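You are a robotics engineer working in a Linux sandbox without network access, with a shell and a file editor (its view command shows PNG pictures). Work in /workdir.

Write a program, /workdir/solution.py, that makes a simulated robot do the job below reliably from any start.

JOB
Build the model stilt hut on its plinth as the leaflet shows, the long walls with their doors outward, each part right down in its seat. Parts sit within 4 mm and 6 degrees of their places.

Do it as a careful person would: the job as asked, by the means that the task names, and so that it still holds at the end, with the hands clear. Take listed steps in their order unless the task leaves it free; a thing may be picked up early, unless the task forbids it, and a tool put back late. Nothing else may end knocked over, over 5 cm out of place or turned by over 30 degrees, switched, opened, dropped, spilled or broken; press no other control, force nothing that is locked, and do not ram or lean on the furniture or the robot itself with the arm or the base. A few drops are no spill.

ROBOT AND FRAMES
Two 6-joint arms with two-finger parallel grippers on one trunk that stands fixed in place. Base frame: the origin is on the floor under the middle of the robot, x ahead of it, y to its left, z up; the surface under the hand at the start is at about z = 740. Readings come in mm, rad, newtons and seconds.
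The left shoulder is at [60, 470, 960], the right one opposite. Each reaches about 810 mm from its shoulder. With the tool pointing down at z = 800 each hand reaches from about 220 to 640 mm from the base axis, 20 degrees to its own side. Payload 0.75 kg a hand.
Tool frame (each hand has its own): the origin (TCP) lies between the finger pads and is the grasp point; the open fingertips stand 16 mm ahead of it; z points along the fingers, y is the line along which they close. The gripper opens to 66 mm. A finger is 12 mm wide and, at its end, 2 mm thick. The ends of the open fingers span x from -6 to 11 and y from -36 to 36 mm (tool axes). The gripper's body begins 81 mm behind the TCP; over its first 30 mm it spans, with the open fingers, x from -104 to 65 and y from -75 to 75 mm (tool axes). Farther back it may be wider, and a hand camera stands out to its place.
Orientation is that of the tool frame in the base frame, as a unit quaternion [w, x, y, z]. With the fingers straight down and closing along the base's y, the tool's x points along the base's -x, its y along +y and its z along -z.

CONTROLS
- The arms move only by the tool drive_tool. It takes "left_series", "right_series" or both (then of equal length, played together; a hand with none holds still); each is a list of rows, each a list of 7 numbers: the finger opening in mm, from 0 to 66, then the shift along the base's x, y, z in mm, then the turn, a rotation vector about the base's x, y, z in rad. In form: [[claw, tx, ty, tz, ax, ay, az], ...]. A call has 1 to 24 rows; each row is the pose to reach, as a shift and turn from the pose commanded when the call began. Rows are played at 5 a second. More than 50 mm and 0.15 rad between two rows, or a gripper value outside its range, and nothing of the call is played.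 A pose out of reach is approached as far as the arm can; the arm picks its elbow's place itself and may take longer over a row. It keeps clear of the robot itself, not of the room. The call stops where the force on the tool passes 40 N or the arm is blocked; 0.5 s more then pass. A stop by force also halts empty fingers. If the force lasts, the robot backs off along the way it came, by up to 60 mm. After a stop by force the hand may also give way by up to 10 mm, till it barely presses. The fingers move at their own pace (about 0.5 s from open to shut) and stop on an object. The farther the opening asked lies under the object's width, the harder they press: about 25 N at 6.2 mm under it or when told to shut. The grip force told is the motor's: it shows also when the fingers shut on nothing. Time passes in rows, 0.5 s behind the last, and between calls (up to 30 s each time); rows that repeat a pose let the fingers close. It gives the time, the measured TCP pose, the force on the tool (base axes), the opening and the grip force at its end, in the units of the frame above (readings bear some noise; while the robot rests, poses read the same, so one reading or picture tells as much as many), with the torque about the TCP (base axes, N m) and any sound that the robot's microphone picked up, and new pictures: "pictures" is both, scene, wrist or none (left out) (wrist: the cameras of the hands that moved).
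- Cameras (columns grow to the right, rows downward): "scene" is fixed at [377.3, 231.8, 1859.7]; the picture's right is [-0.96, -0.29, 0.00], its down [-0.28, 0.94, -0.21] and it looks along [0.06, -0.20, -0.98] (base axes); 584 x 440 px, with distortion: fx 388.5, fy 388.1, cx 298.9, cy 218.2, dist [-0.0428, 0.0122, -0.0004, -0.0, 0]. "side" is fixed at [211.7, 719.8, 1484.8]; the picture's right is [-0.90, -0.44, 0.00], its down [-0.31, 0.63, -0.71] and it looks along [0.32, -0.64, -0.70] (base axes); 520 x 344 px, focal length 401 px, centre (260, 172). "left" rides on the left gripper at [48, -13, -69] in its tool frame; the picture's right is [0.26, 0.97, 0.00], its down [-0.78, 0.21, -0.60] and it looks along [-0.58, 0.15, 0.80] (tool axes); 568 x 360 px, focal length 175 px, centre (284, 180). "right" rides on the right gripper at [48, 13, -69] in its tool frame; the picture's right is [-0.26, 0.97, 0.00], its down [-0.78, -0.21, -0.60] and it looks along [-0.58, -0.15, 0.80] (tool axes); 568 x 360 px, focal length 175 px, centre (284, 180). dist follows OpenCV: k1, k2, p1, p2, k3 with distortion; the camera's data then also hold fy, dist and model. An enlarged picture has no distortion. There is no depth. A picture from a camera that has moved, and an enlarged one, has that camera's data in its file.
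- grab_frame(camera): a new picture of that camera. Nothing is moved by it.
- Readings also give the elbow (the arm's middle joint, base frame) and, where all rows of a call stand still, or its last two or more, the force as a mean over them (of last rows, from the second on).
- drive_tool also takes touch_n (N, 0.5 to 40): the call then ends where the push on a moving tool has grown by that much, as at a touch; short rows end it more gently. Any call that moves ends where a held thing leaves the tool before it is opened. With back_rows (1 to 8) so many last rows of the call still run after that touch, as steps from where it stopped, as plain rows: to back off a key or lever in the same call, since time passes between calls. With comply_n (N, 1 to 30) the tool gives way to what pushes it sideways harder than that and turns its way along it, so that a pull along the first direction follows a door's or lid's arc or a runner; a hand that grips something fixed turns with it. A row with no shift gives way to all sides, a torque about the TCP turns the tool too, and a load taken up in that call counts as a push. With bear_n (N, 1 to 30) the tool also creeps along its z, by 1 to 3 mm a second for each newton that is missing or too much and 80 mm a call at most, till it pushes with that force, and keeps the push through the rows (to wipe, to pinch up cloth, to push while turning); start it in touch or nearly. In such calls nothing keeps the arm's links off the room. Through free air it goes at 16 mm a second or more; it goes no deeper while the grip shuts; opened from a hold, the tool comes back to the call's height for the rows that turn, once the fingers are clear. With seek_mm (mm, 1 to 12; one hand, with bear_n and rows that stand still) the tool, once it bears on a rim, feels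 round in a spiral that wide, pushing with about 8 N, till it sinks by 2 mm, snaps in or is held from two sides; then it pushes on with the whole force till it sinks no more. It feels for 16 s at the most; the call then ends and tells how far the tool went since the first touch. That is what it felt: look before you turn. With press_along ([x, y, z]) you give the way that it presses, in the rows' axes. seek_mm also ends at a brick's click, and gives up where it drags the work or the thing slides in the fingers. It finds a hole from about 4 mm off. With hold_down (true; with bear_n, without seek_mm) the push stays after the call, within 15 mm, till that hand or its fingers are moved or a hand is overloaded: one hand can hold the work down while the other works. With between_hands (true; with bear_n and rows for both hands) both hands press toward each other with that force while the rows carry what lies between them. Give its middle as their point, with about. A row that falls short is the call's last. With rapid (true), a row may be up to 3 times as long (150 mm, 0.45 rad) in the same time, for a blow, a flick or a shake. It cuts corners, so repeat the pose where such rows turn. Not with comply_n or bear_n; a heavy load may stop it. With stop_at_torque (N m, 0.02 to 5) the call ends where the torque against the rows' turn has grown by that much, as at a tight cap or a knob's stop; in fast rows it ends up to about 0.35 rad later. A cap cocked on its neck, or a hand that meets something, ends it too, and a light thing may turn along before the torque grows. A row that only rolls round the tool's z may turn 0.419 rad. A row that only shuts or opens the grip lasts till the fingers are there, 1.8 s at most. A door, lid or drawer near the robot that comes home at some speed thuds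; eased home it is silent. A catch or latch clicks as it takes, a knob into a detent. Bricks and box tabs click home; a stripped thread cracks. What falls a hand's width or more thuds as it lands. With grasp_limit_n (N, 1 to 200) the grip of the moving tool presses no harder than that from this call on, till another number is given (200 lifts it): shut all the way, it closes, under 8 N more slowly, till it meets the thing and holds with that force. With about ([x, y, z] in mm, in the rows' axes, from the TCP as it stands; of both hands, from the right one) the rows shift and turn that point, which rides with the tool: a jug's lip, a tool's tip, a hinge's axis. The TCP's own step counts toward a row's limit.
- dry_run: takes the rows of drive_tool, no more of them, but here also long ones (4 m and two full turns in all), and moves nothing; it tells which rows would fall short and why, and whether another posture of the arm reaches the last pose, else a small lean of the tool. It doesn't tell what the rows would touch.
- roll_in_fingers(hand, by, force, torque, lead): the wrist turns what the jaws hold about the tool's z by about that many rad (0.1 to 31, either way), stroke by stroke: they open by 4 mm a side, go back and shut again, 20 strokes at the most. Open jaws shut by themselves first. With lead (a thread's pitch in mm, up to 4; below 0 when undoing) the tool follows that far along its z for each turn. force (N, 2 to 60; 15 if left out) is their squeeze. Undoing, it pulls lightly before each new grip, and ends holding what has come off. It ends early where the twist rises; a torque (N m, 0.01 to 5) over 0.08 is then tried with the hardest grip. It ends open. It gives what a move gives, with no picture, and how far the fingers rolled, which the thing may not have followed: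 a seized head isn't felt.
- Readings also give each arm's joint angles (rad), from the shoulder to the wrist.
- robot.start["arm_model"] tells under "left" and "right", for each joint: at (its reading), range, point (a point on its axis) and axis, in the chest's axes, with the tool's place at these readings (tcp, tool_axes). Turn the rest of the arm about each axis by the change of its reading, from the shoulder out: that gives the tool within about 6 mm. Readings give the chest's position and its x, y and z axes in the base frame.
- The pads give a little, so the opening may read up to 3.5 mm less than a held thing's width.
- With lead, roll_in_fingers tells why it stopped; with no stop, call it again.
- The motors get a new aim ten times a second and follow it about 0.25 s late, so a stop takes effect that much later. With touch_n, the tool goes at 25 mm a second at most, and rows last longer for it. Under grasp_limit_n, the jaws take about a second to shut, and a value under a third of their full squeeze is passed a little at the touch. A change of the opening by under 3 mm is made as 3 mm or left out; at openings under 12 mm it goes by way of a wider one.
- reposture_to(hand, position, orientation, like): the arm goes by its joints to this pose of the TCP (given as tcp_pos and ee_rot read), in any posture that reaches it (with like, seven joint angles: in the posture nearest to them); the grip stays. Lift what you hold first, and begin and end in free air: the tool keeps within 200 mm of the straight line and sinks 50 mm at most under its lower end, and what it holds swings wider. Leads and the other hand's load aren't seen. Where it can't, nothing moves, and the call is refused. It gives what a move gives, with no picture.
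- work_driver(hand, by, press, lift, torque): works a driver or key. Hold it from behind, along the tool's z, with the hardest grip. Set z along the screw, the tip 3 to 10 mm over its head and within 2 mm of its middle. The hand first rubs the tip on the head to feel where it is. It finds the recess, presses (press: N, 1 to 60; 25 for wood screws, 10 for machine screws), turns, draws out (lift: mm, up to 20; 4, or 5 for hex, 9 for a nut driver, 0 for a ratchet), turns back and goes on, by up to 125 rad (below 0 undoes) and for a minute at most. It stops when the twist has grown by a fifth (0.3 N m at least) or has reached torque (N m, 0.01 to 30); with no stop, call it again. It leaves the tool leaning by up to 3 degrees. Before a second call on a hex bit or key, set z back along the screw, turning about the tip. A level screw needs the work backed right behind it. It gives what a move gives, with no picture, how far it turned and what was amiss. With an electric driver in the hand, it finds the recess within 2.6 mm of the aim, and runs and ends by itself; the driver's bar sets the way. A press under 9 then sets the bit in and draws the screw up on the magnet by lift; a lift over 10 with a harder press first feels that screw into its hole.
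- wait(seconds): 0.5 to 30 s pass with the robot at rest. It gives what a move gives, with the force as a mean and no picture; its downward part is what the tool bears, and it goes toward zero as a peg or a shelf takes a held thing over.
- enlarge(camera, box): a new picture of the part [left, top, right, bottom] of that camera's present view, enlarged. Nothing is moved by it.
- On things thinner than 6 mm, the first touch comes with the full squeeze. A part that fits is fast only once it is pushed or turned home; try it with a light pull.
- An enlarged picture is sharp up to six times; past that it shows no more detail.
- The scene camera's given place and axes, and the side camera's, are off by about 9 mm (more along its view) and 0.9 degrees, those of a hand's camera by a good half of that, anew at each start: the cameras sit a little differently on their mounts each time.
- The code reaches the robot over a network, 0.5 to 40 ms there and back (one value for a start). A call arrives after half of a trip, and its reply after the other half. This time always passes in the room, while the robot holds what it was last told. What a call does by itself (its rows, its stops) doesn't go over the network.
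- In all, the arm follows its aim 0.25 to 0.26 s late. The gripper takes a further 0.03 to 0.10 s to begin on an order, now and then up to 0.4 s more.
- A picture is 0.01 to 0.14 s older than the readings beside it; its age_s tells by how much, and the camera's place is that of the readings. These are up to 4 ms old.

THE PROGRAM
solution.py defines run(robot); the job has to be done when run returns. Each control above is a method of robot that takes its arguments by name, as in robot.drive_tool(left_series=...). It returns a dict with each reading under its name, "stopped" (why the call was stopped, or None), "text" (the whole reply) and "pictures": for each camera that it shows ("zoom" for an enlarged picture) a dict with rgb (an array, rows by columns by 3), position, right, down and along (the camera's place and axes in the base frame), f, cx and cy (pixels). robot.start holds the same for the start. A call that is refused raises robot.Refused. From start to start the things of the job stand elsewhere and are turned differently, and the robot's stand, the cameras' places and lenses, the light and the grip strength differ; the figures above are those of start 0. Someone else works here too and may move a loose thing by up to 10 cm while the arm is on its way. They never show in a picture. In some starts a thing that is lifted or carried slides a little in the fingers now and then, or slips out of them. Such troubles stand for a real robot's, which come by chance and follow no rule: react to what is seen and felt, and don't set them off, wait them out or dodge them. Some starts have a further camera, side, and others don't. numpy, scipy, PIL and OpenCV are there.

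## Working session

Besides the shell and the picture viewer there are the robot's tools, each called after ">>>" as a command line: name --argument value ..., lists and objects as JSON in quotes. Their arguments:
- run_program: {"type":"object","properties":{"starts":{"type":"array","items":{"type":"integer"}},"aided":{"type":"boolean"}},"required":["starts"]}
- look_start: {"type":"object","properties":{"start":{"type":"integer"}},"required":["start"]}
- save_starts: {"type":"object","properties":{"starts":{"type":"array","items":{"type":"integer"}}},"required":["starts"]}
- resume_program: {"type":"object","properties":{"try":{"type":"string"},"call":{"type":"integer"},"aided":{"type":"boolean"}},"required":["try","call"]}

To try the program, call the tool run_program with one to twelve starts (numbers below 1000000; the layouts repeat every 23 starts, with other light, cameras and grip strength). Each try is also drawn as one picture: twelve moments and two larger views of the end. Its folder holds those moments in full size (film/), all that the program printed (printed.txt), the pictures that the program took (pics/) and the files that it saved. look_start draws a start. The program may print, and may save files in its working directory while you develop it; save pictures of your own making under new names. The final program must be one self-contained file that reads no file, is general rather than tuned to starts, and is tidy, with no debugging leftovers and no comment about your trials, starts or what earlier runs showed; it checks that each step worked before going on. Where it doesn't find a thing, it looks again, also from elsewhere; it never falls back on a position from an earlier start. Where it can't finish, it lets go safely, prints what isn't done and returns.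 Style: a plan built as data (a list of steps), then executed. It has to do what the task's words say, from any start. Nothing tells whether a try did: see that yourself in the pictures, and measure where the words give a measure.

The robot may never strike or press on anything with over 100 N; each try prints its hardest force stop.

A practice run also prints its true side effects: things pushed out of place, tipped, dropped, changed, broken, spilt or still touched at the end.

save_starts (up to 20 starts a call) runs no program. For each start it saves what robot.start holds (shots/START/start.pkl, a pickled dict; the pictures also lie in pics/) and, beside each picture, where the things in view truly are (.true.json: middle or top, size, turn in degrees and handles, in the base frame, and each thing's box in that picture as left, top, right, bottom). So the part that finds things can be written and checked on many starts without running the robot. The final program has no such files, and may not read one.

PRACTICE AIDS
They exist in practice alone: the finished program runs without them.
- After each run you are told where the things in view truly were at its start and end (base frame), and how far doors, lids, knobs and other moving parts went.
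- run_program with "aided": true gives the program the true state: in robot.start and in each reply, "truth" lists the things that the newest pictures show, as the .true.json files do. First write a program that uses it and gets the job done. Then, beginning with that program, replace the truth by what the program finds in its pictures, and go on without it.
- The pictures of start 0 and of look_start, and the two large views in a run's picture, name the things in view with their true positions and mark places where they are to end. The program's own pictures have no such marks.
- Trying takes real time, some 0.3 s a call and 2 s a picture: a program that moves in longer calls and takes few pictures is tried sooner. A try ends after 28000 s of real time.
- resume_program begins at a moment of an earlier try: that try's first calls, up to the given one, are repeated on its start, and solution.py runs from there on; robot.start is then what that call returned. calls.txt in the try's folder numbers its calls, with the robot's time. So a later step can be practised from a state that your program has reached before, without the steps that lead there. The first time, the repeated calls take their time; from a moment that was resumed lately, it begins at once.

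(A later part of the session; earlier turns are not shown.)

>>> run_program --starts '[322,323,324,325,326,327,328,329,330,331,332,333]'

```text
start 322: the program ran to its end; ended at 1204 s after 1172 calls; force stops 0; side effects: none; picture: runs/094_start322/film.png
truly, at the start (base frame, mm): hut plinth middle [528.0, 5.0, 755.0], turned -97.0 degrees; dark stilt middle [375.0, 269.0, 782.0], turned -91.0 degrees; dark stilt middle [375.0, 223.0, 782.0], turned -91.0 degrees; dark stilt middle [374.0, 177.0, 782.0], turned -91.0 degrees; dark stilt middle [373.0, 131.0, 782.0], turned -91.0 degrees; dark beam middle [488.0, 177.0, 754.0], turned -97.0 degrees; deck board middle [517.0, 262.0, 747.0], turned -4.0 degrees; long wall middle [375.0, -175.0, 768.0], turned 78.0 degrees; white end wall middle [498.0, -164.0, 764.0], turned -135.0 degrees; roof half middle [602.0, -194.0, 762.0], turned -87.0 degrees; white railing middle [689.0, -417.0, 756.0], turned 160.0 degrees; dark beam middle [360.0, -13.0, 754.0], turned 170.0 degrees; deck board middle [592.0, 412.0, 747.0], turned 15.0 degrees; long wall middle [428.0, -211.0, 768.0], turned -101.0 degrees; white end wall middle [607.0, -291.0, 764.0], turned 130.0 degrees; roof half middle [708.0, -296.0, 762.0], turned 72.0 degrees
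truly, at the end (base frame, mm): hut plinth middle [496.0, 33.0, 755.0], turned -95.0 degrees; dark stilt middle [570.0, 74.0, 784.0], turned -5.0 degrees; dark stilt middle [562.0, -10.0, 784.0], turned -25.0 degrees; dark stilt middle [486.0, 81.0, 784.0], turned 10.0 degrees; dark stilt middle [478.0, -3.0, 784.0], turned -171.0 degrees; dark beam middle [528.0, 78.0, 826.0], turned -95.0 degrees; deck board middle [553.0, 33.0, 833.0], turned -95.0 degrees; long wall middle [551.0, 34.0, 862.0], turned 85.0 degrees; white end wall middle [528.0, 78.0, 858.0], turned -95.0 degrees; roof half middle [528.0, 65.0, 906.0], turned -95.0 degrees; white railing middle [518.0, -43.0, 850.0], turned 84.0 degrees; dark beam middle [521.0, -6.0, 826.0], turned 85.0 degrees; deck board middle [496.0, 39.0, 833.0], turned -95.0 degrees; long wall middle [498.0, 39.0, 862.0], turned -95.0 degrees; white end wall middle [522.0, -5.0, 858.0], turned -95.0 degrees; roof half middle [522.0, 8.0, 906.0], turned 85.0 degrees
seat part 16 (roof): the roof has slipped out of the fingers
The hut is built.

start 323: the program ran to its end; ended at 1248 s after 1195 calls; force stops 0; side effects: none; picture: runs/094_start323/film.png
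truly, at the start (base frame, mm): hut plinth middle [474.0, -74.0, 755.0], turned 84.0 degrees; dark stilt middle [354.0, 222.0, 782.0], turned -85.0 degrees; dark stilt middle [358.0, 176.0, 782.0], turned -85.0 degrees; dark stilt middle [362.0, 130.0, 782.0], turned -85.0 degrees; dark stilt middle [367.0, 84.0, 782.0], turned -85.0 degrees; dark beam middle [546.0, 82.0, 754.0], turned -81.0 degrees; deck board middle [595.0, 226.0, 747.0], turned -12.0 degrees; long wall middle [369.0, -323.0, 768.0], turned -83.0 degrees; white end wall middle [469.0, -247.0, 764.0], turned 37.0 degrees; roof half middle [563.0, -248.0, 762.0], turned -100.0 degrees; white railing middle [509.0, -507.0, 756.0], turned 44.0 degrees; dark beam middle [504.0, 139.0, 754.0], turned -90.0 degrees; deck board middle [526.0, 335.0, 747.0], turned 0.0 degrees; long wall middle [424.0, -301.0, 768.0], turned -89.0 degrees; white end wall middle [534.0, -327.0, 764.0], turned -136.0 degrees; roof half middle [671.0, -361.0, 762.0], turned -177.0 degrees
truly, at the end (base frame, mm): hut plinth middle [435.0, -84.0, 755.0], turned 87.0 degrees; dark stilt middle [368.0, -43.0, 784.0], turned -5.0 degrees; dark stilt middle [363.0, -127.0, 784.0], turned 174.0 degrees; dark stilt middle [447.0, -131.0, 784.0], turned -170.0 degrees; dark stilt middle [452.0, -47.0, 784.0], turned -138.0 degrees; dark beam middle [406.0, -129.0, 826.0], turned -93.0 degrees; deck board middle [380.0, -85.0, 833.0], turned -93.0 degrees; long wall middle [382.0, -85.0, 862.0], turned -93.0 degrees; white end wall middle [411.0, -45.0, 858.0], turned -94.0 degrees; roof half middle [410.0, -58.0, 906.0], turned -93.0 degrees; white railing middle [413.0, -8.0, 850.0], turned 86.0 degrees; dark beam middle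 [410.0, -45.0, 826.0], turned -93.0 degrees; deck board middle [437.0, -89.0, 833.0], turned -93.0 degrees; long wall middle [435.0, -88.0, 862.0], turned 87.0 degrees; white end wall middle [406.0, -129.0, 858.0], turned -93.0 degrees; roof half middle [407.0, -115.0, 906.0], turned -93.0 degrees
The hut is built.

start 324: the program ran to its end; ended at 1442 s after 1405 calls; force stops 0; side effects: none; picture: runs/094_start324/film.png
truly, at the start (base frame, mm): hut plinth middle [572.0, 59.0, 755.0], turned -90.0 degrees; dark stilt middle [389.0, 329.0, 782.0], turned -88.0 degrees; dark stilt middle [391.0, 283.0, 782.0], turned -88.0 degrees; dark stilt middle [392.0, 237.0, 782.0], turned -88.0 degrees; dark stilt middle [394.0, 191.0, 782.0], turned -88.0 degrees; dark beam middle [559.0, 208.0, 754.0], turned -85.0 degrees; deck board middle [771.0, 351.0, 747.0], turned 0.0 degrees; long wall middle [412.0, -161.0, 768.0], turned -110.0 degrees; white end wall middle [554.0, -107.0, 764.0], turned -13.0 degrees; roof half middle [466.0, -381.0, 762.0], turned 6.0 degrees; white railing middle [509.0, -252.0, 756.0], turned -125.0 degrees; dark beam middle [484.0, 310.0, 754.0], turned 43.0 degrees; deck board middle [552.0, 489.0, 747.0], turned 125.0 degrees; long wall middle [514.0, -170.0, 768.0], turned -5.0 degrees; white end wall middle [644.0, -187.0, 764.0], turned 30.0 degrees; roof half middle [730.0, -301.0, 762.0], turned 0.0 degrees
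truly, at the end (base frame, mm): hut plinth middle [533.0, 53.0, 755.0], turned -85.0 degrees; dark stilt middle [514.0, 99.0, 784.0], turned 7.0 degrees; dark stilt middle [522.0, 15.0, 784.0], turned 175.0 degrees; dark stilt middle [598.0, 106.0, 784.0], turned 173.0 degrees; dark stilt middle [606.0, 22.0, 784.0], turned -163.0 degrees; dark beam middle [564.0, 19.0, 826.0], turned -85.0 degrees; deck board middle [532.0, 58.0, 833.0], turned -85.0 degrees; long wall middle [587.0, 63.0, 862.0], turned 95.0 degrees; white end wall middle [564.0, 19.0, 858.0], turned -85.0 degrees; roof half middle [558.0, 89.0, 906.0], turned 95.0 degrees; white railing middle [567.0, -18.0, 850.0], turned -86.0 degrees; dark beam middle [556.0, 102.0, 826.0], turned -85.0 degrees; deck board middle [588.0, 63.0, 833.0], turned 95.0 degrees; long wall middle [533.0, 58.0, 862.0], turned -84.0 degrees; white end wall middle [555.0, 102.0, 858.0], turned 95.0 degrees; roof half middle [563.0, 32.0, 906.0], turned 95.0 degrees
seat part 11 (end): the right end wall isn't right in its seat
The hut is built.

start 325: the program ran to its end; ended at 1189 s after 1152 calls; force stops 0; side effects: none; picture: runs/094_start325/film.png
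truly, at the start (base frame, mm): hut plinth middle [469.0, -38.0, 755.0], turned -88.0 degrees; dark stilt middle [329.0, 251.0, 782.0], turned -89.0 degrees; dark stilt middle [330.0, 205.0, 782.0], turned -89.0 degrees; dark stilt middle [331.0, 159.0, 782.0], turned -89.0 degrees; dark stilt middle [332.0, 113.0, 782.0], turned -89.0 degrees; dark beam middle [469.0, 227.0, 754.0], turned 90.0 degrees; deck board middle [630.0, 312.0, 747.0], turned 18.0 degrees; long wall middle [295.0, -250.0, 768.0], turned -68.0 degrees; white end wall middle [514.0, -228.0, 764.0], turned -112.0 degrees; roof half middle [287.0, -75.0, 762.0], turned -20.0 degrees; white railing middle [419.0, -314.0, 756.0], turned -66.0 degrees; dark beam middle [272.0, 209.0, 754.0], turned -174.0 degrees; deck board middle [420.0, 366.0, 747.0], turned 84.0 degrees; long wall middle [396.0, -230.0, 768.0], turned -16.0 degrees; white end wall middle [581.0, -276.0, 764.0], turned -105.0 degrees; roof half middle [438.0, -412.0, 762.0], turned -51.0 degrees
truly, at the end (base frame, mm): hut plinth middle [470.0, -39.0, 755.0], turned -88.0 degrees; dark stilt middle [453.0, 8.0, 784.0], turned -29.0 degrees; dark stilt middle [537.0, 11.0, 784.0], turned -165.0 degrees; dark stilt middle [540.0, -72.0, 784.0], turned -119.0 degrees; dark beam middle [495.0, 9.0, 826.0], turned 92.0 degrees; deck board middle [469.0, -34.0, 833.0], turned -88.0 degrees; long wall middle [470.0, -33.0, 862.0], turned -88.0 degrees; white end wall middle [498.0, -75.0, 858.0], turned -88.0 degrees; roof half middle [496.0, -4.0, 906.0], turned -88.0 degrees; white railing middle [500.0, -111.0, 850.0], turned 93.0 degrees; dark beam middle [499.0, -74.0, 826.0], turned 92.0 degrees; deck board middle [525.0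, -31.0, 833.0], turned 92.0 degrees; long wall middle [524.0, -31.0, 862.0], turned 92.0 degrees; white end wall middle [495.0, 10.0, 858.0], turned -88.0 degrees; roof half middle [498.0, -61.0, 906.0], turned 92.0 degrees; white railing middle [494.0, 46.0, 850.0], turned 92.0 degrees
seat part 6 (beam): there is no room to take the beam this way
seat part 17 (boat): the stairs doesn't sit in the fingers as it should
seat part 17 (boat): the stairs has slipped out of the fingers
The hut is built.

start 326: the program ran to its end; ended at 1147 s after 1106 calls; force stops 0; side effects: none; picture: runs/094_start326/film.png
truly, at the start (base frame, mm): hut plinth middle [522.0, 49.0, 755.0], turned -85.0 degrees; dark stilt middle [347.0, 284.0, 782.0], turned -94.0 degrees; dark stilt middle [344.0, 238.0, 782.0], turned -94.0 degrees; dark stilt middle [341.0, 192.0, 782.0], turned -94.0 degrees; dark stilt middle [338.0, 146.0, 782.0], turned -94.0 degrees; dark beam middle [562.0, 225.0, 754.0], turned 75.0 degrees; deck board middle [496.0, 537.0, 747.0], turned 170.0 degrees; long wall middle [390.0, -206.0, 768.0], turned 89.0 degrees; white end wall middle [365.0, -49.0, 764.0], turned -156.0 degrees; roof half middle [581.0, -177.0, 762.0], turned 93.0 degrees; white railing middle [326.0, -232.0, 756.0], turned -19.0 degrees; dark beam middle [694.0, 356.0, 754.0], turned 132.0 degrees; deck board middle [481.0, 399.0, 747.0], turned -5.0 degrees; long wall middle [427.0, -170.0, 768.0], turned -87.0 degrees; white end wall middle [476.0, -260.0, 764.0], turned 26.0 degrees; roof half middle [613.0, -284.0, 762.0], turned -95.0 degrees
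truly, at the end (base frame, mm): hut plinth middle [522.0, 49.0, 755.0], turned -85.0 degrees; dark stilt middle [503.0, 95.0, 784.0], turned 6.0 degrees; dark stilt middle [511.0, 11.0, 784.0], turned 171.0 degrees; dark stilt middle [587.0, 102.0, 784.0], turned -175.0 degrees; dark stilt middle [595.0, 19.0, 784.0], turned -162.0 degrees; dark beam middle [545.0, 98.0, 826.0], turned 95.0 degrees; deck board middle [577.0, 59.0, 833.0], turned 95.0 degrees; long wall middle [576.0, 59.0, 862.0], turned 95.0 degrees; white end wall middle [553.0, 14.0, 858.0], turned 94.0 degrees; roof half middle [551.0, 28.0, 906.0], turned 95.0 degrees; white railing middle [542.0, 135.0, 850.0], turned -85.0 degrees; dark beam middle [553.0, 15.0, 826.0], turned 95.0 degrees; deck board middle [521.0, 54.0, 833.0], turned 95.0 degrees; long wall middle [522.0, 54.0, 862.0], turned -85.0 degrees; white end wall middle [545.0, 99.0, 858.0], turned -85.0 degrees; roof half middle [547.0, 84.0, 906.0], turned -85.0 degrees
The hut is built.

start 327: the program ran to its end; ended at 2320 s after 2172 calls; force stops 0; side effects: none; picture: runs/094_start327/film.png
truly, at the start (base frame, mm): hut plinth middle [531.0, 44.0, 755.0], turned -93.0 degrees; dark stilt middle [347.0, 324.0, 782.0], turned -96.0 degrees; dark stilt middle [342.0, 278.0, 782.0], turned -96.0 degrees; dark stilt middle [338.0, 233.0, 782.0], turned -96.0 degrees; dark stilt middle [333.0, 187.0, 782.0], turned -96.0 degrees; dark beam middle [522.0, 235.0, 754.0], turned -51.0 degrees; deck board middle [623.0, 494.0, 747.0], turned 69.0 degrees; long wall middle [344.0, -233.0, 768.0], turned -95.0 degrees; white end wall middle [507.0, -139.0, 764.0], turned -71.0 degrees; roof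 half middle [338.0, -74.0, 762.0], turned 102.0 degrees; white railing middle [643.0, -389.0, 756.0], turned -43.0 degrees; dark beam middle [355.0, 42.0, 754.0], turned -45.0 degrees; deck board middle [489.0, 436.0, 747.0], turned -94.0 degrees; long wall middle [451.0, -160.0, 768.0], turned -84.0 degrees; white end wall middle [400.0, -224.0, 764.0], turned 84.0 degrees; roof half middle [677.0, -249.0, 762.0], turned -86.0 degrees
truly, at the end (base frame, mm): hut plinth middle [532.0, 43.0, 755.0], turned -93.0 degrees; dark stilt middle [604.0, 87.0, 784.0], turned 27.0 degrees; dark stilt middle [515.0, 7.0, 784.0], turned -14.0 degrees; dark stilt middle [520.0, 91.0, 784.0], turned 164.0 degrees; dark stilt middle [599.0, 2.0, 784.0], turned -152.0 degrees; dark beam middle [562.0, 89.0, 826.0], turned 87.0 degrees; deck board middle [589.0, 46.0, 833.0], turned 87.0 degrees; long wall middle [587.0, 46.0, 862.0], turned 87.0 degrees; white end wall middle [557.0, 6.0, 858.0], turned -93.0 degrees; roof half middle [562.0, 76.0, 906.0], turned -93.0 degrees; white railing middle [564.0, 126.0, 850.0], turned 87.0 degrees; dark beam middle [558.0, 5.0, 826.0], turned -93.0 degrees; deck board middle [532.0, 49.0, 833.0], turned 87.0 degrees; long wall middle [533.0, 49.0, 862.0], turned -93.0 degrees; white end wall middle [562.0, 90.0, 858.0], turned -93.0 degrees; roof half middle [559.0, 19.0, 906.0], turned 87.0 degrees
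seat part 7 (deck): there is no room to set the deck down as it is held
seat part 7 (deck): the back deck board isn't right in its seat
seat part 7 (deck): the left beam isn't right in its seat
seat part 7 (deck): the back left stilt isn't right in its seat
seat part 7 (deck): the beam doesn't sit in the fingers as it should
seat part 7 (deck): the beam doesn't sit in the fingers as it should
seat part 7 (deck): the flag hasn't stayed where it was put
seat part 10 (wall): the front long wall doesn't go in
seat part 19 (flag): the flagpole isn't right in its seat
The hut is built.

start 328: the program ran to its end; ended at 1241 s after 1186 calls; force stops 0; side effects: none; picture: runs/094_start328/film.png
truly, at the start (base frame, mm): hut plinth middle [541.0, -27.0, 755.0], turned -93.0 degrees; dark stilt middle [375.0, 240.0, 782.0], turned -91.0 degrees; dark stilt middle [375.0, 194.0, 782.0], turned -91.0 degrees; dark stilt middle [374.0, 148.0, 782.0], turned -91.0 degrees; dark stilt middle [374.0, 102.0, 782.0], turned -91.0 degrees; dark beam middle [352.0, 5.0, 754.0], turned 54.0 degrees; deck board middle [734.0, 264.0, 747.0], turned -21.0 degrees; long wall middle [356.0, -218.0, 768.0], turned -101.0 degrees; white end wall middle [510.0, -187.0, 764.0], turned -129.0 degrees; roof half middle [610.0, -200.0, 762.0], turned -90.0 degrees; white railing middle [593.0, -435.0, 756.0], turned -166.0 degrees; dark beam middle [483.0, 204.0, 754.0], turned 167.0 degrees; deck board middle [490.0, 446.0, 747.0], turned -58.0 degrees; long wall middle [414.0, -233.0, 768.0], turned -95.0 degrees; white end wall middle [539.0, -273.0, 764.0], turned -75.0 degrees; roof half middle [473.0, -478.0, 762.0], turned -178.0 degrees
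truly, at the end (base frame, mm): hut plinth middle [505.0, -35.0, 755.0], turned -86.0 degrees; dark stilt middle [487.0, 11.0, 784.0], turned 171.0 degrees; dark stilt middle [493.0, -73.0, 784.0], turned -177.0 degrees; dark stilt middle [571.0, 17.0, 784.0], turned -162.0 degrees; dark stilt middle [577.0, -67.0, 784.0], turned -131.0 degrees; dark beam middle [529.0, 14.0, 826.0], turned 94.0 degrees; deck board middle [504.0, -29.0, 833.0], turned -86.0 degrees; long wall middle [559.0, -25.0, 862.0], turned 94.0 degrees; white end wall middle [529.0, 15.0, 858.0], turned -86.0 degrees; roof half middle [531.0, 1.0, 906.0], turned -85.0 degrees; white railing middle [526.0, 51.0, 850.0], turned -86.0 degrees; dark beam middle [536.0, -69.0, 826.0], turned 94.0 degrees; deck board middle [561.0, -25.0, 833.0], turned -86.0 degrees; long wall middle [506.0, -30.0, 862.0], turned -86.0 degrees; white end wall middle [536.0, -69.0, 858.0], turned -85.0 degrees; roof half middle [535.0, -56.0, 906.0], turned -86.0 degrees
The hut is built.

start 329: the program ran to its end; ended at 1513 s after 1095 calls; force stops 0; side effects: none; picture: runs/094_start329/film.png
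truly, at the start (base frame, mm): hut plinth middle [492.0, 90.0, 755.0], turned -88.0 degrees; dark stilt middle [339.0, 299.0, 782.0], turned -91.0 degrees; dark stilt middle [338.0, 253.0, 782.0], turned -91.0 degrees; dark stilt middle [337.0, 207.0, 782.0], turned -91.0 degrees; dark stilt middle [336.0, 161.0, 782.0], turned -91.0 degrees; dark beam middle [435.0, 254.0, 754.0], turned -90.0 degrees; deck board middle [613.0, 409.0, 747.0], turned -161.0 degrees; long wall middle [321.0, -176.0, 768.0], turned 96.0 degrees; white end wall middle [452.0, -69.0, 764.0], turned -107.0 degrees; roof half middle [540.0, -148.0, 762.0], turned -83.0 degrees; white railing middle [346.0, -4.0, 756.0], turned 0.0 degrees; dark beam middle [454.0, 306.0, 754.0], turned -103.0 degrees; deck board middle [369.0, 484.0, 747.0], turned 88.0 degrees; long wall middle [277.0, -24.0, 768.0], turned -81.0 degrees; white end wall middle [427.0, -120.0, 764.0], turned -103.0 degrees; roof half middle [559.0, -257.0, 762.0], turned -162.0 degrees
truly, at the end (base frame, mm): hut plinth middle [492.0, 90.0, 755.0], turned -88.0 degrees; dark stilt middle [476.0, 137.0, 784.0], turned 33.0 degrees; dark stilt middle [478.0, 53.0, 784.0], turned 149.0 degrees; dark stilt middle [560.0, 139.0, 784.0], turned -179.0 degrees; dark stilt middle [562.0, 55.0, 784.0], turned -179.0 degrees; dark beam middle [520.0, 54.0, 826.0], turned 92.0 degrees; deck board middle [542.0, 259.0, 748.0], turned 155.0 degrees; long wall middle [321.0, -176.0, 768.0], turned 96.0 degrees; white end wall middle [441.0, -374.0, 764.0], turned -35.0 degrees; roof half middle [540.0, -148.0, 762.0], turned -83.0 degrees; white railing middle [457.0, -319.0, 756.0], turned -137.0 degrees; dark beam middle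 [518.0, 138.0, 826.0], turned 92.0 degrees; deck board middle [547.0, 97.0, 833.0], turned 92.0 degrees; long wall middle [425.0, -241.0, 768.0], turned -173.0 degrees; white end wall middle [369.0, -154.0, 764.0], turned -44.0 degrees; roof half middle [559.0, -257.0, 762.0], turned -162.0 degrees
seat part 8 (deck): the deck has slipped out of the fingers
seat part 8 (deck): the stairs isn't where it was
seat part 8 (deck): the stairs has slipped out of the fingers
seat part 8 (deck): there is no room to take the deck this way
seat part 8 (deck): no part can be brought to the place of the front deck board
seat part 8 (deck): no part can be brought to the place of the front deck board
seat part 8 (deck): no part can be brought to the place of the front deck board
seat part 8 (deck): no part can be brought to the place of the front deck board
seat part 8 (deck): no part can be brought to the place of the front deck board
Not done: seat part 8 (deck); seat part 9 (wall); seat part 10 (wall); seat part 11 (end); seat part 12 (end); seat part 13 (railing); seat part 14 (railing); seat part 15 (roof); seat part 16 (roof); seat part 17 (boat); seat part 18 (stairs); seat part 19 (flag); put the plinth back; inspect the hut

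start 330: the program ran to its end; ended at 1255 s after 1235 calls; force stops 0; side effects: none; picture: runs/094_start330/film.png
truly, at the start (base frame, mm): hut plinth middle [542.0, -121.0, 755.0], turned -91.0 degrees; dark stilt middle [362.0, 184.0, 782.0], turned -90.0 degrees; dark stilt middle [361.0, 138.0, 782.0], turned -90.0 degrees; dark stilt middle [361.0, 92.0, 782.0], turned -90.0 degrees; dark stilt middle [361.0, 46.0, 782.0], turned -90.0 degrees; dark beam middle [366.0, -123.0, 754.0], turned 34.0 degrees; deck board middle [608.0, 194.0, 747.0], turned 178.0 degrees; long wall middle [346.0, -334.0, 768.0], turned -66.0 degrees; white end wall middle [491.0, -269.0, 764.0], turned -54.0 degrees; roof half middle [523.0, -476.0, 762.0], turned -118.0 degrees; white railing middle [343.0, -422.0, 756.0], turned 95.0 degrees; dark beam middle [468.0, 40.0, 754.0], turned -111.0 degrees; deck board middle [560.0, 352.0, 747.0], turned 151.0 degrees; long wall middle [404.0, -296.0, 768.0], turned -94.0 degrees; white end wall middle [560.0, -289.0, 764.0], turned 28.0 degrees; roof half middle [711.0, -394.0, 762.0], turned -137.0 degrees
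truly, at the end (base frame, mm): hut plinth middle [542.0, -121.0, 755.0], turned -91.0 degrees; dark stilt middle [526.0, -157.0, 784.0], turned 179.0 degrees; dark stilt middle [528.0, -73.0, 784.0], turned -77.0 degrees; dark stilt middle [611.0, -159.0, 784.0], turned -123.0 degrees; dark stilt middle [612.0, -75.0, 784.0], turned -167.0 degrees; dark beam middle [571.0, -74.0, 826.0], turned 89.0 degrees; deck board middle [598.0, -117.0, 833.0], turned 89.0 degrees; long wall middle [597.0, -116.0, 862.0], turned 89.0 degrees; white end wall middle [568.0, -158.0, 858.0], turned -91.0 degrees; roof half middle [571.0, -87.0, 906.0], turned 89.0 degrees; white railing middle [571.0, -37.0, 850.0], turned -91.0 degrees; dark beam middle [569.0, -158.0, 826.0], turned -91.0 degrees; deck board middle [541.0, -115.0, 833.0], turned 89.0 degrees; long wall middle [543.0, -115.0, 862.0], turned -92.0 degrees; white end wall middle [571.0, -74.0, 858.0], turned -91.0 degrees; roof half middle [569.0, -144.0, 906.0], turned -90.0 degrees
seat part 5 (beam): the beam isn't where it was
The hut is built.

start 331: the program ran to its end; ended at 1461 s after 1338 calls; force stops 0; side effects: none; picture: runs/094_start331/film.png
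truly, at the start (base frame, mm): hut plinth middle [577.0, -20.0, 755.0], turned -90.0 degrees; dark stilt middle [399.0, 255.0, 782.0], turned -97.0 degrees; dark stilt middle [393.0, 209.0, 782.0], turned -97.0 degrees; dark stilt middle [387.0, 164.0, 782.0], turned -97.0 degrees; dark stilt middle [381.0, 118.0, 782.0], turned -97.0 degrees; dark beam middle [402.0, -38.0, 754.0], turned -152.0 degrees; deck board middle [698.0, 241.0, 747.0], turned -168.0 degrees; long wall middle [404.0, -246.0, 768.0], turned -74.0 degrees; white end wall middle [673.0, -226.0, 764.0], turned -42.0 degrees; roof half middle [558.0, -403.0, 762.0], turned -144.0 degrees; white railing middle [455.0, -320.0, 756.0], turned -3.0 degrees; dark beam middle [523.0, 293.0, 754.0], turned 155.0 degrees; deck board middle [671.0, 400.0, 747.0], turned -35.0 degrees; long wall middle [507.0, -238.0, 768.0], turned -109.0 degrees; white end wall middle [575.0, -269.0, 764.0], turned -144.0 degrees; roof half middle [673.0, -363.0, 762.0], turned -5.0 degrees
truly, at the end (base frame, mm): hut plinth middle [538.0, -23.0, 755.0], turned -85.0 degrees; dark stilt middle [520.0, 22.0, 784.0], turned 172.0 degrees; dark stilt middle [527.0, -61.0, 784.0], turned 170.0 degrees; dark stilt middle [604.0, 30.0, 784.0], turned -163.0 degrees; dark stilt middle [611.0, -54.0, 784.0], turned -132.0 degrees; dark beam middle [569.0, -58.0, 826.0], turned -85.0 degrees; deck board middle [538.0, -18.0, 833.0], turned 95.0 degrees; long wall middle [540.0, -18.0, 862.0], turned -85.0 degrees; white end wall middle [562.0, 26.0, 858.0], turned -86.0 degrees; roof half middle [569.0, -45.0, 906.0], turned -86.0 degrees; white railing middle [559.0, 63.0, 850.0], turned -85.0 degrees; dark beam middle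 [562.0, 26.0, 826.0], turned -85.0 degrees; deck board middle [594.0, -13.0, 833.0], turned -85.0 degrees; long wall middle [593.0, -14.0, 862.0], turned 95.0 degrees; white end wall middle [569.0, -58.0, 858.0], turned -85.0 degrees; roof half middle [564.0, 12.0, 906.0], turned -86.0 degrees
draw the plinth within reach: the boat isn't where it was
inspect the hut: the flagpole isn't right in its seat
The hut is built.

start 332: the program ran to its end; ended at 1288 s after 1266 calls; force stops 0; side effects: none; picture: runs/094_start332/film.png
truly, at the start (base frame, mm): hut plinth middle [546.0, -51.0, 755.0], turned -85.0 degrees; dark stilt middle [378.0, 205.0, 782.0], turned -88.0 degrees; dark stilt middle [380.0, 159.0, 782.0], turned -88.0 degrees; dark stilt middle [382.0, 113.0, 782.0], turned -88.0 degrees; dark stilt middle [383.0, 67.0, 782.0], turned -88.0 degrees; dark beam middle [607.0, 391.0, 754.0], turned 34.0 degrees; deck board middle [521.0, 198.0, 747.0], turned -12.0 degrees; long wall middle [330.0, -352.0, 768.0], turned 76.0 degrees; white end wall middle [462.0, -252.0, 764.0], turned 163.0 degrees; roof half middle [360.0, -84.0, 762.0], turned 102.0 degrees; white railing middle [462.0, -443.0, 756.0], turned -95.0 degrees; dark beam middle [350.0, -4.0, 754.0], turned -108.0 degrees; deck board middle [477.0, 397.0, 747.0], turned 91.0 degrees; long wall middle [386.0, -231.0, 768.0], turned -82.0 degrees; white end wall middle [566.0, -239.0, 764.0], turned -127.0 degrees; roof half middle [598.0, -337.0, 762.0], turned -131.0 degrees
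truly, at the end (base frame, mm): hut plinth middle [511.0, -59.0, 755.0], turned -78.0 degrees; dark stilt middle [569.0, 1.0, 784.0], turned -3.0 degrees; dark stilt middle [487.0, -16.0, 784.0], turned -171.0 degrees; dark stilt middle [504.0, -99.0, 784.0], turned -63.0 degrees; dark stilt middle [586.0, -81.0, 784.0], turned -109.0 degrees; dark beam middle [528.0, -7.0, 826.0], turned 102.0 degrees; deck board middle [509.0, -54.0, 833.0], turned -78.0 degrees; long wall middle [564.0, -43.0, 862.0], turned 102.0 degrees; white end wall middle [545.0, -90.0, 858.0], turned 102.0 degrees; roof half middle [531.0, -21.0, 906.0], turned 101.0 degrees; white railing middle [553.0, -125.0, 850.0], turned -78.0 degrees; dark beam middle [546.0, -90.0, 826.0], turned -78.0 degrees; deck board middle [565.0, -42.0, 833.0], turned 102.0 degrees; long wall middle [511.0, -54.0, 862.0], turned -79.0 degrees; white end wall middle [528.0, -7.0, 858.0], turned -79.0 degrees; roof half middle [543.0, -77.0, 906.0], turned -78.0 degrees
lay awkward parts ready: the fingers don't hold the stairs
lay awkward parts ready: the fingers don't hold the stairs
seat part 5 (beam): the beam isn't where it was
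The hut is built.

start 333: the program ran to its end; ended at 1328 s after 1295 calls; force stops 0; side effects: none; picture: runs/094_start333/film.png
truly, at the start (base frame, mm): hut plinth middle [507.0, -76.0, 755.0], turned -90.0 degrees; dark stilt middle [415.0, 221.0, 782.0], turned -90.0 degrees; dark stilt middle [415.0, 175.0, 782.0], turned -90.0 degrees; dark stilt middle [415.0, 129.0, 782.0], turned -90.0 degrees; dark stilt middle [415.0, 83.0, 782.0], turned -90.0 degrees; dark beam middle [509.0, 114.0, 754.0], turned 60.0 degrees; deck board middle [582.0, 265.0, 747.0], turned -23.0 degrees; long wall middle [429.0, -309.0, 768.0], turned 86.0 degrees; white end wall middle [530.0, -239.0, 764.0], turned -95.0 degrees; roof half middle [744.0, -432.0, 762.0], turned -34.0 degrees; white railing middle [592.0, -551.0, 756.0], turned 105.0 degrees; dark beam middle [747.0, 289.0, 754.0], turned 37.0 degrees; deck board middle [496.0, 413.0, 747.0], turned 23.0 degrees; long wall middle [485.0, -323.0, 768.0], turned -102.0 degrees; white end wall middle [722.0, -337.0, 764.0], turned -19.0 degrees; roof half middle [623.0, -427.0, 762.0], turned 10.0 degrees
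truly, at the end (base frame, mm): hut plinth middle [468.0, -66.0, 755.0], turned -86.0 degrees; dark stilt middle [450.0, -20.0, 784.0], turned 170.0 degrees; dark stilt middle [456.0, -104.0, 784.0], turned -177.0 degrees; dark stilt middle [534.0, -14.0, 784.0], turned -164.0 degrees; dark stilt middle [540.0, -99.0, 784.0], turned -145.0 degrees; dark beam middle [498.0, -101.0, 826.0], turned -86.0 degrees; deck board middle [467.0, -61.0, 833.0], turned -87.0 degrees; long wall middle [522.0, -58.0, 862.0], turned 93.0 degrees; white end wall middle [497.0, -102.0, 858.0], turned -87.0 degrees; roof half middle [494.0, -31.0, 906.0], turned 94.0 degrees; white railing middle [490.0, 20.0, 850.0], turned 93.0 degrees; dark beam middle [493.0, -17.0, 826.0], turned 94.0 degrees; deck board middle [524.0, -58.0, 833.0], turned 94.0 degrees; long wall middle [468.0, -61.0, 862.0], turned -86.0 degrees; white end wall middle [492.0, -18.0, 858.0], turned 93.0 degrees; roof half middle [497.0, -88.0, 906.0], turned 94.0 degrees
seat part 13 (railing): the railing has slipped out of the fingers
seat part 14 (railing): the left railing doesn't go in
The hut is built.
```

View /workdir/runs/094_start329/film.png

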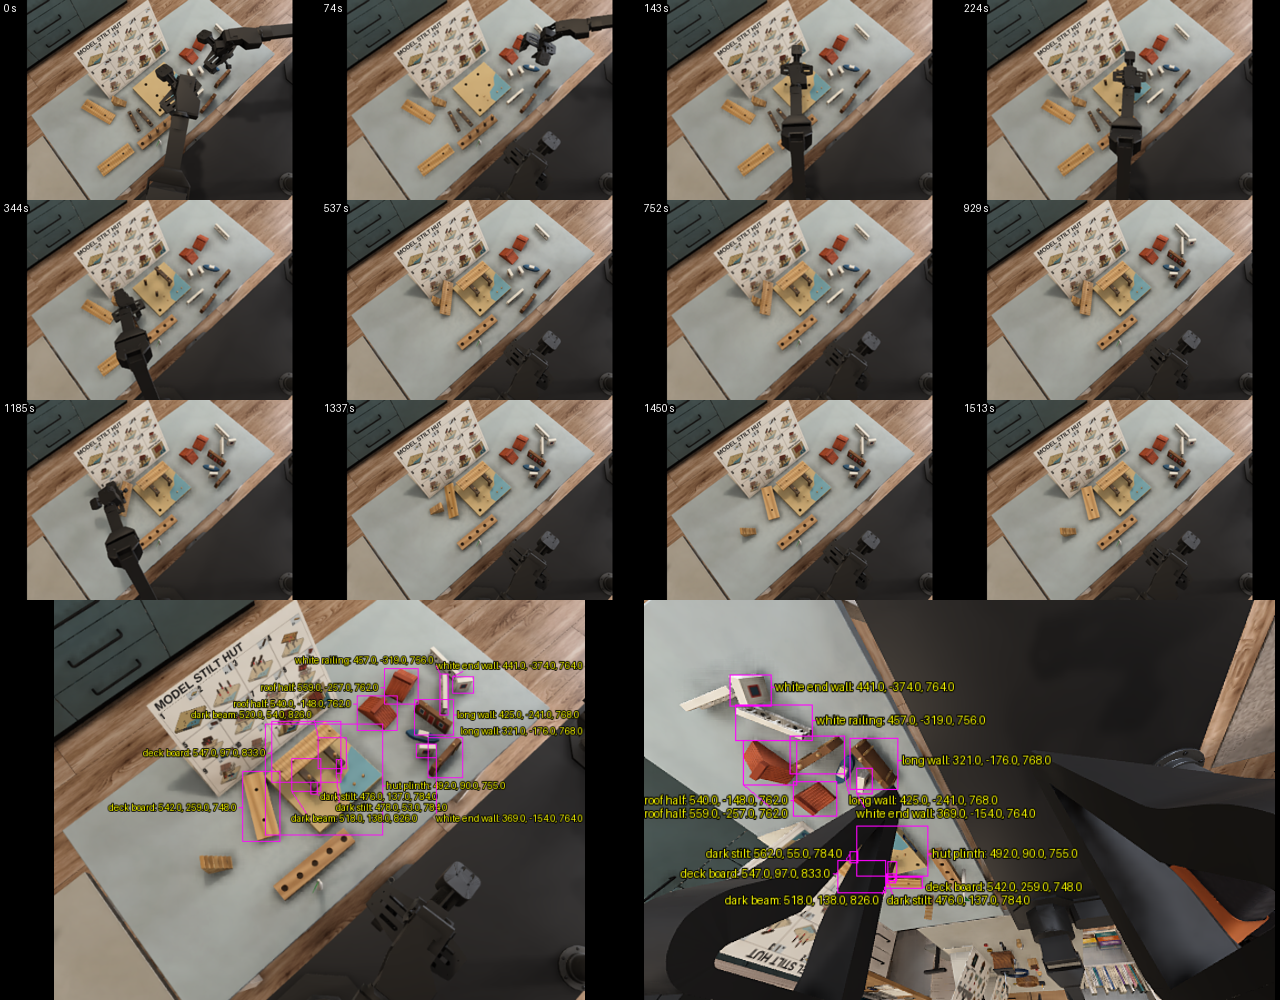

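```bash
cd /workdir; ls runs/094_start329; ls runs/094_start329/film; ls runs/094_start329/pics | wc -l; ls runs/094_start329/pics | tail -30; tail -20 runs/094_start329/calls.txt | cut -c1-200; cat dev/runner.py
```

```text
calls.txt
film
film.png
pics
printed.txt
solution.py
00_0s.png
01_74s.png
02_143s.png
03_224s.png
04_344s.png
05_537s.png
06_752s.png
07_929s.png
08_1185s.png
09_1337s.png
10_1450s.png
11_1513s.png
1020
969_zoom.json
969_zoom.png
983_scene.json
983_scene.png
984_zoom.json
984_zoom.png
985_zoom.json
985_zoom.png
986_zoom.json
986_zoom.png
987_zoom.json
987_zoom.png
988_zoom.json
988_zoom.png
989_zoom.json
989_zoom.png
990_zoom.json
990_zoom.png
991_zoom.json
991_zoom.png
993_left.json
993_left.png
994_zoom.json
994_zoom.png
995_zoom.json
995_zoom.png
998_left.json
998_left.png
999_zoom.json
999_zoom.png
1076 1490.7 s drive_tool
1077 1495.1 s drive_tool
1078 1495.1 s grab_frame
1079 1495.2 s enlarge
1080 1495.2 s enlarge
1081 1495.2 s enlarge
1082 1495.3 s enlarge
1083 1495.3 s enlarge
1084 1495.4 s enlarge
1085 1495.4 s enlarge
1086 1495.5 s enlarge
1087 1501.8 s drive_tool
1088 1502.5 s drive_tool
1089 1502.6 s grab_frame
1090 1502.6 s enlarge
1091 1502.9 s enlarge
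1092 1506.3 s drive_tool
1093 1507.1 s drive_tool
1094 1512.4 s drive_tool
1095 1513.2 s drive_tool
import sys; sys.path.insert(0,'/workdir/dev')
from m11_build import *
import harness, traceback, os, json
def run(robot):
    cfg=json.load(open('/workdir/dev/cfg.json'))
    import tracing,time; tracing.T0=time.time()
    if robot.start['t']>0 and cfg.get('probe'):
        r=robot.start; print({k:v for k,v in r.items() if k.startswith(cfg['probe']+'_') or k=='t'}); print(r['text'][-300:] if 'sound' in r['text'] or 'thud' in r['text'] else '')
        t=robot.grab_frame(camera=cfg['probe']); t=robot.grab_frame(camera='scene')['truth']; t=t['things'] if isinstance(t,dict) else t
        for th in t:
            if th['centre'][2]>775 or 'wall' in th['name']: print(th['name'],th['centre'],th.get('tilt'))
        return
    robot=harness.Counting(robot); first=0
    mid=cfg.get('mid')
    if mid and robot.start['t']>mid['after']:
        b,_=harness.load(robot,'/workdir/runs/%s/ck%02d.pkl'%(mid['run'],mid['ck'])); first=mid['step']; robot.n=mid['call']; cfg['last']=mid['last']
        rec=[json.loads(l) for l in open('/workdir/runs/%s/calls.jsonl'%mid['run'])]
        for h in b.hands:
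            h.read(robot.start); h.held=None; h.bias=np.eye(4); h.opening=float(np.clip(h.width,0,66)); h.command=h.read_pose(robot.start); h.repost(h.joints(h.parking))
        for s in b.seats[::-1]:
            if s.label in mid['unseat'] and s.part: p=s.part; b.unseat(s); b.site.forget(p)
        b.take_stock()
    elif robot.start['t']>0:
        name,first=harness.match(cfg['runs'],robot.start['t']); note('resumed',name,first)
        b,robot.n=harness.load(robot,'/workdir/runs/%s/ck%02d.pkl'%(name,first))
        if 'steps' in cfg: cfg['last']=first+cfg['steps']
    else: b=Builder(robot)
    robot.builder=b; robot.chaos=cfg.get('chaos'); robot.cap=cfg.get('cap',9000)
    if 'perch' in cfg:
        import perch; perch.install(b,robot,cfg['perch'])
    plan=make_plan(b)
    for i,step in list(enumerate(plan))[first:cfg.get('last',99)]:
        harness.save(robot,(b,robot.n),'ck%02d.pkl'%i); note('STEP',i,step.title.replace(' ','_')[-12:],'call',robot.n)
        try:
            if not carry_out(b,step): note('TROUBLE gave up'); print('gave up',step.title); carry_out(b,plan[-1]); break
        except Exception: note(traceback.format_exc()); print('crash'); break
```

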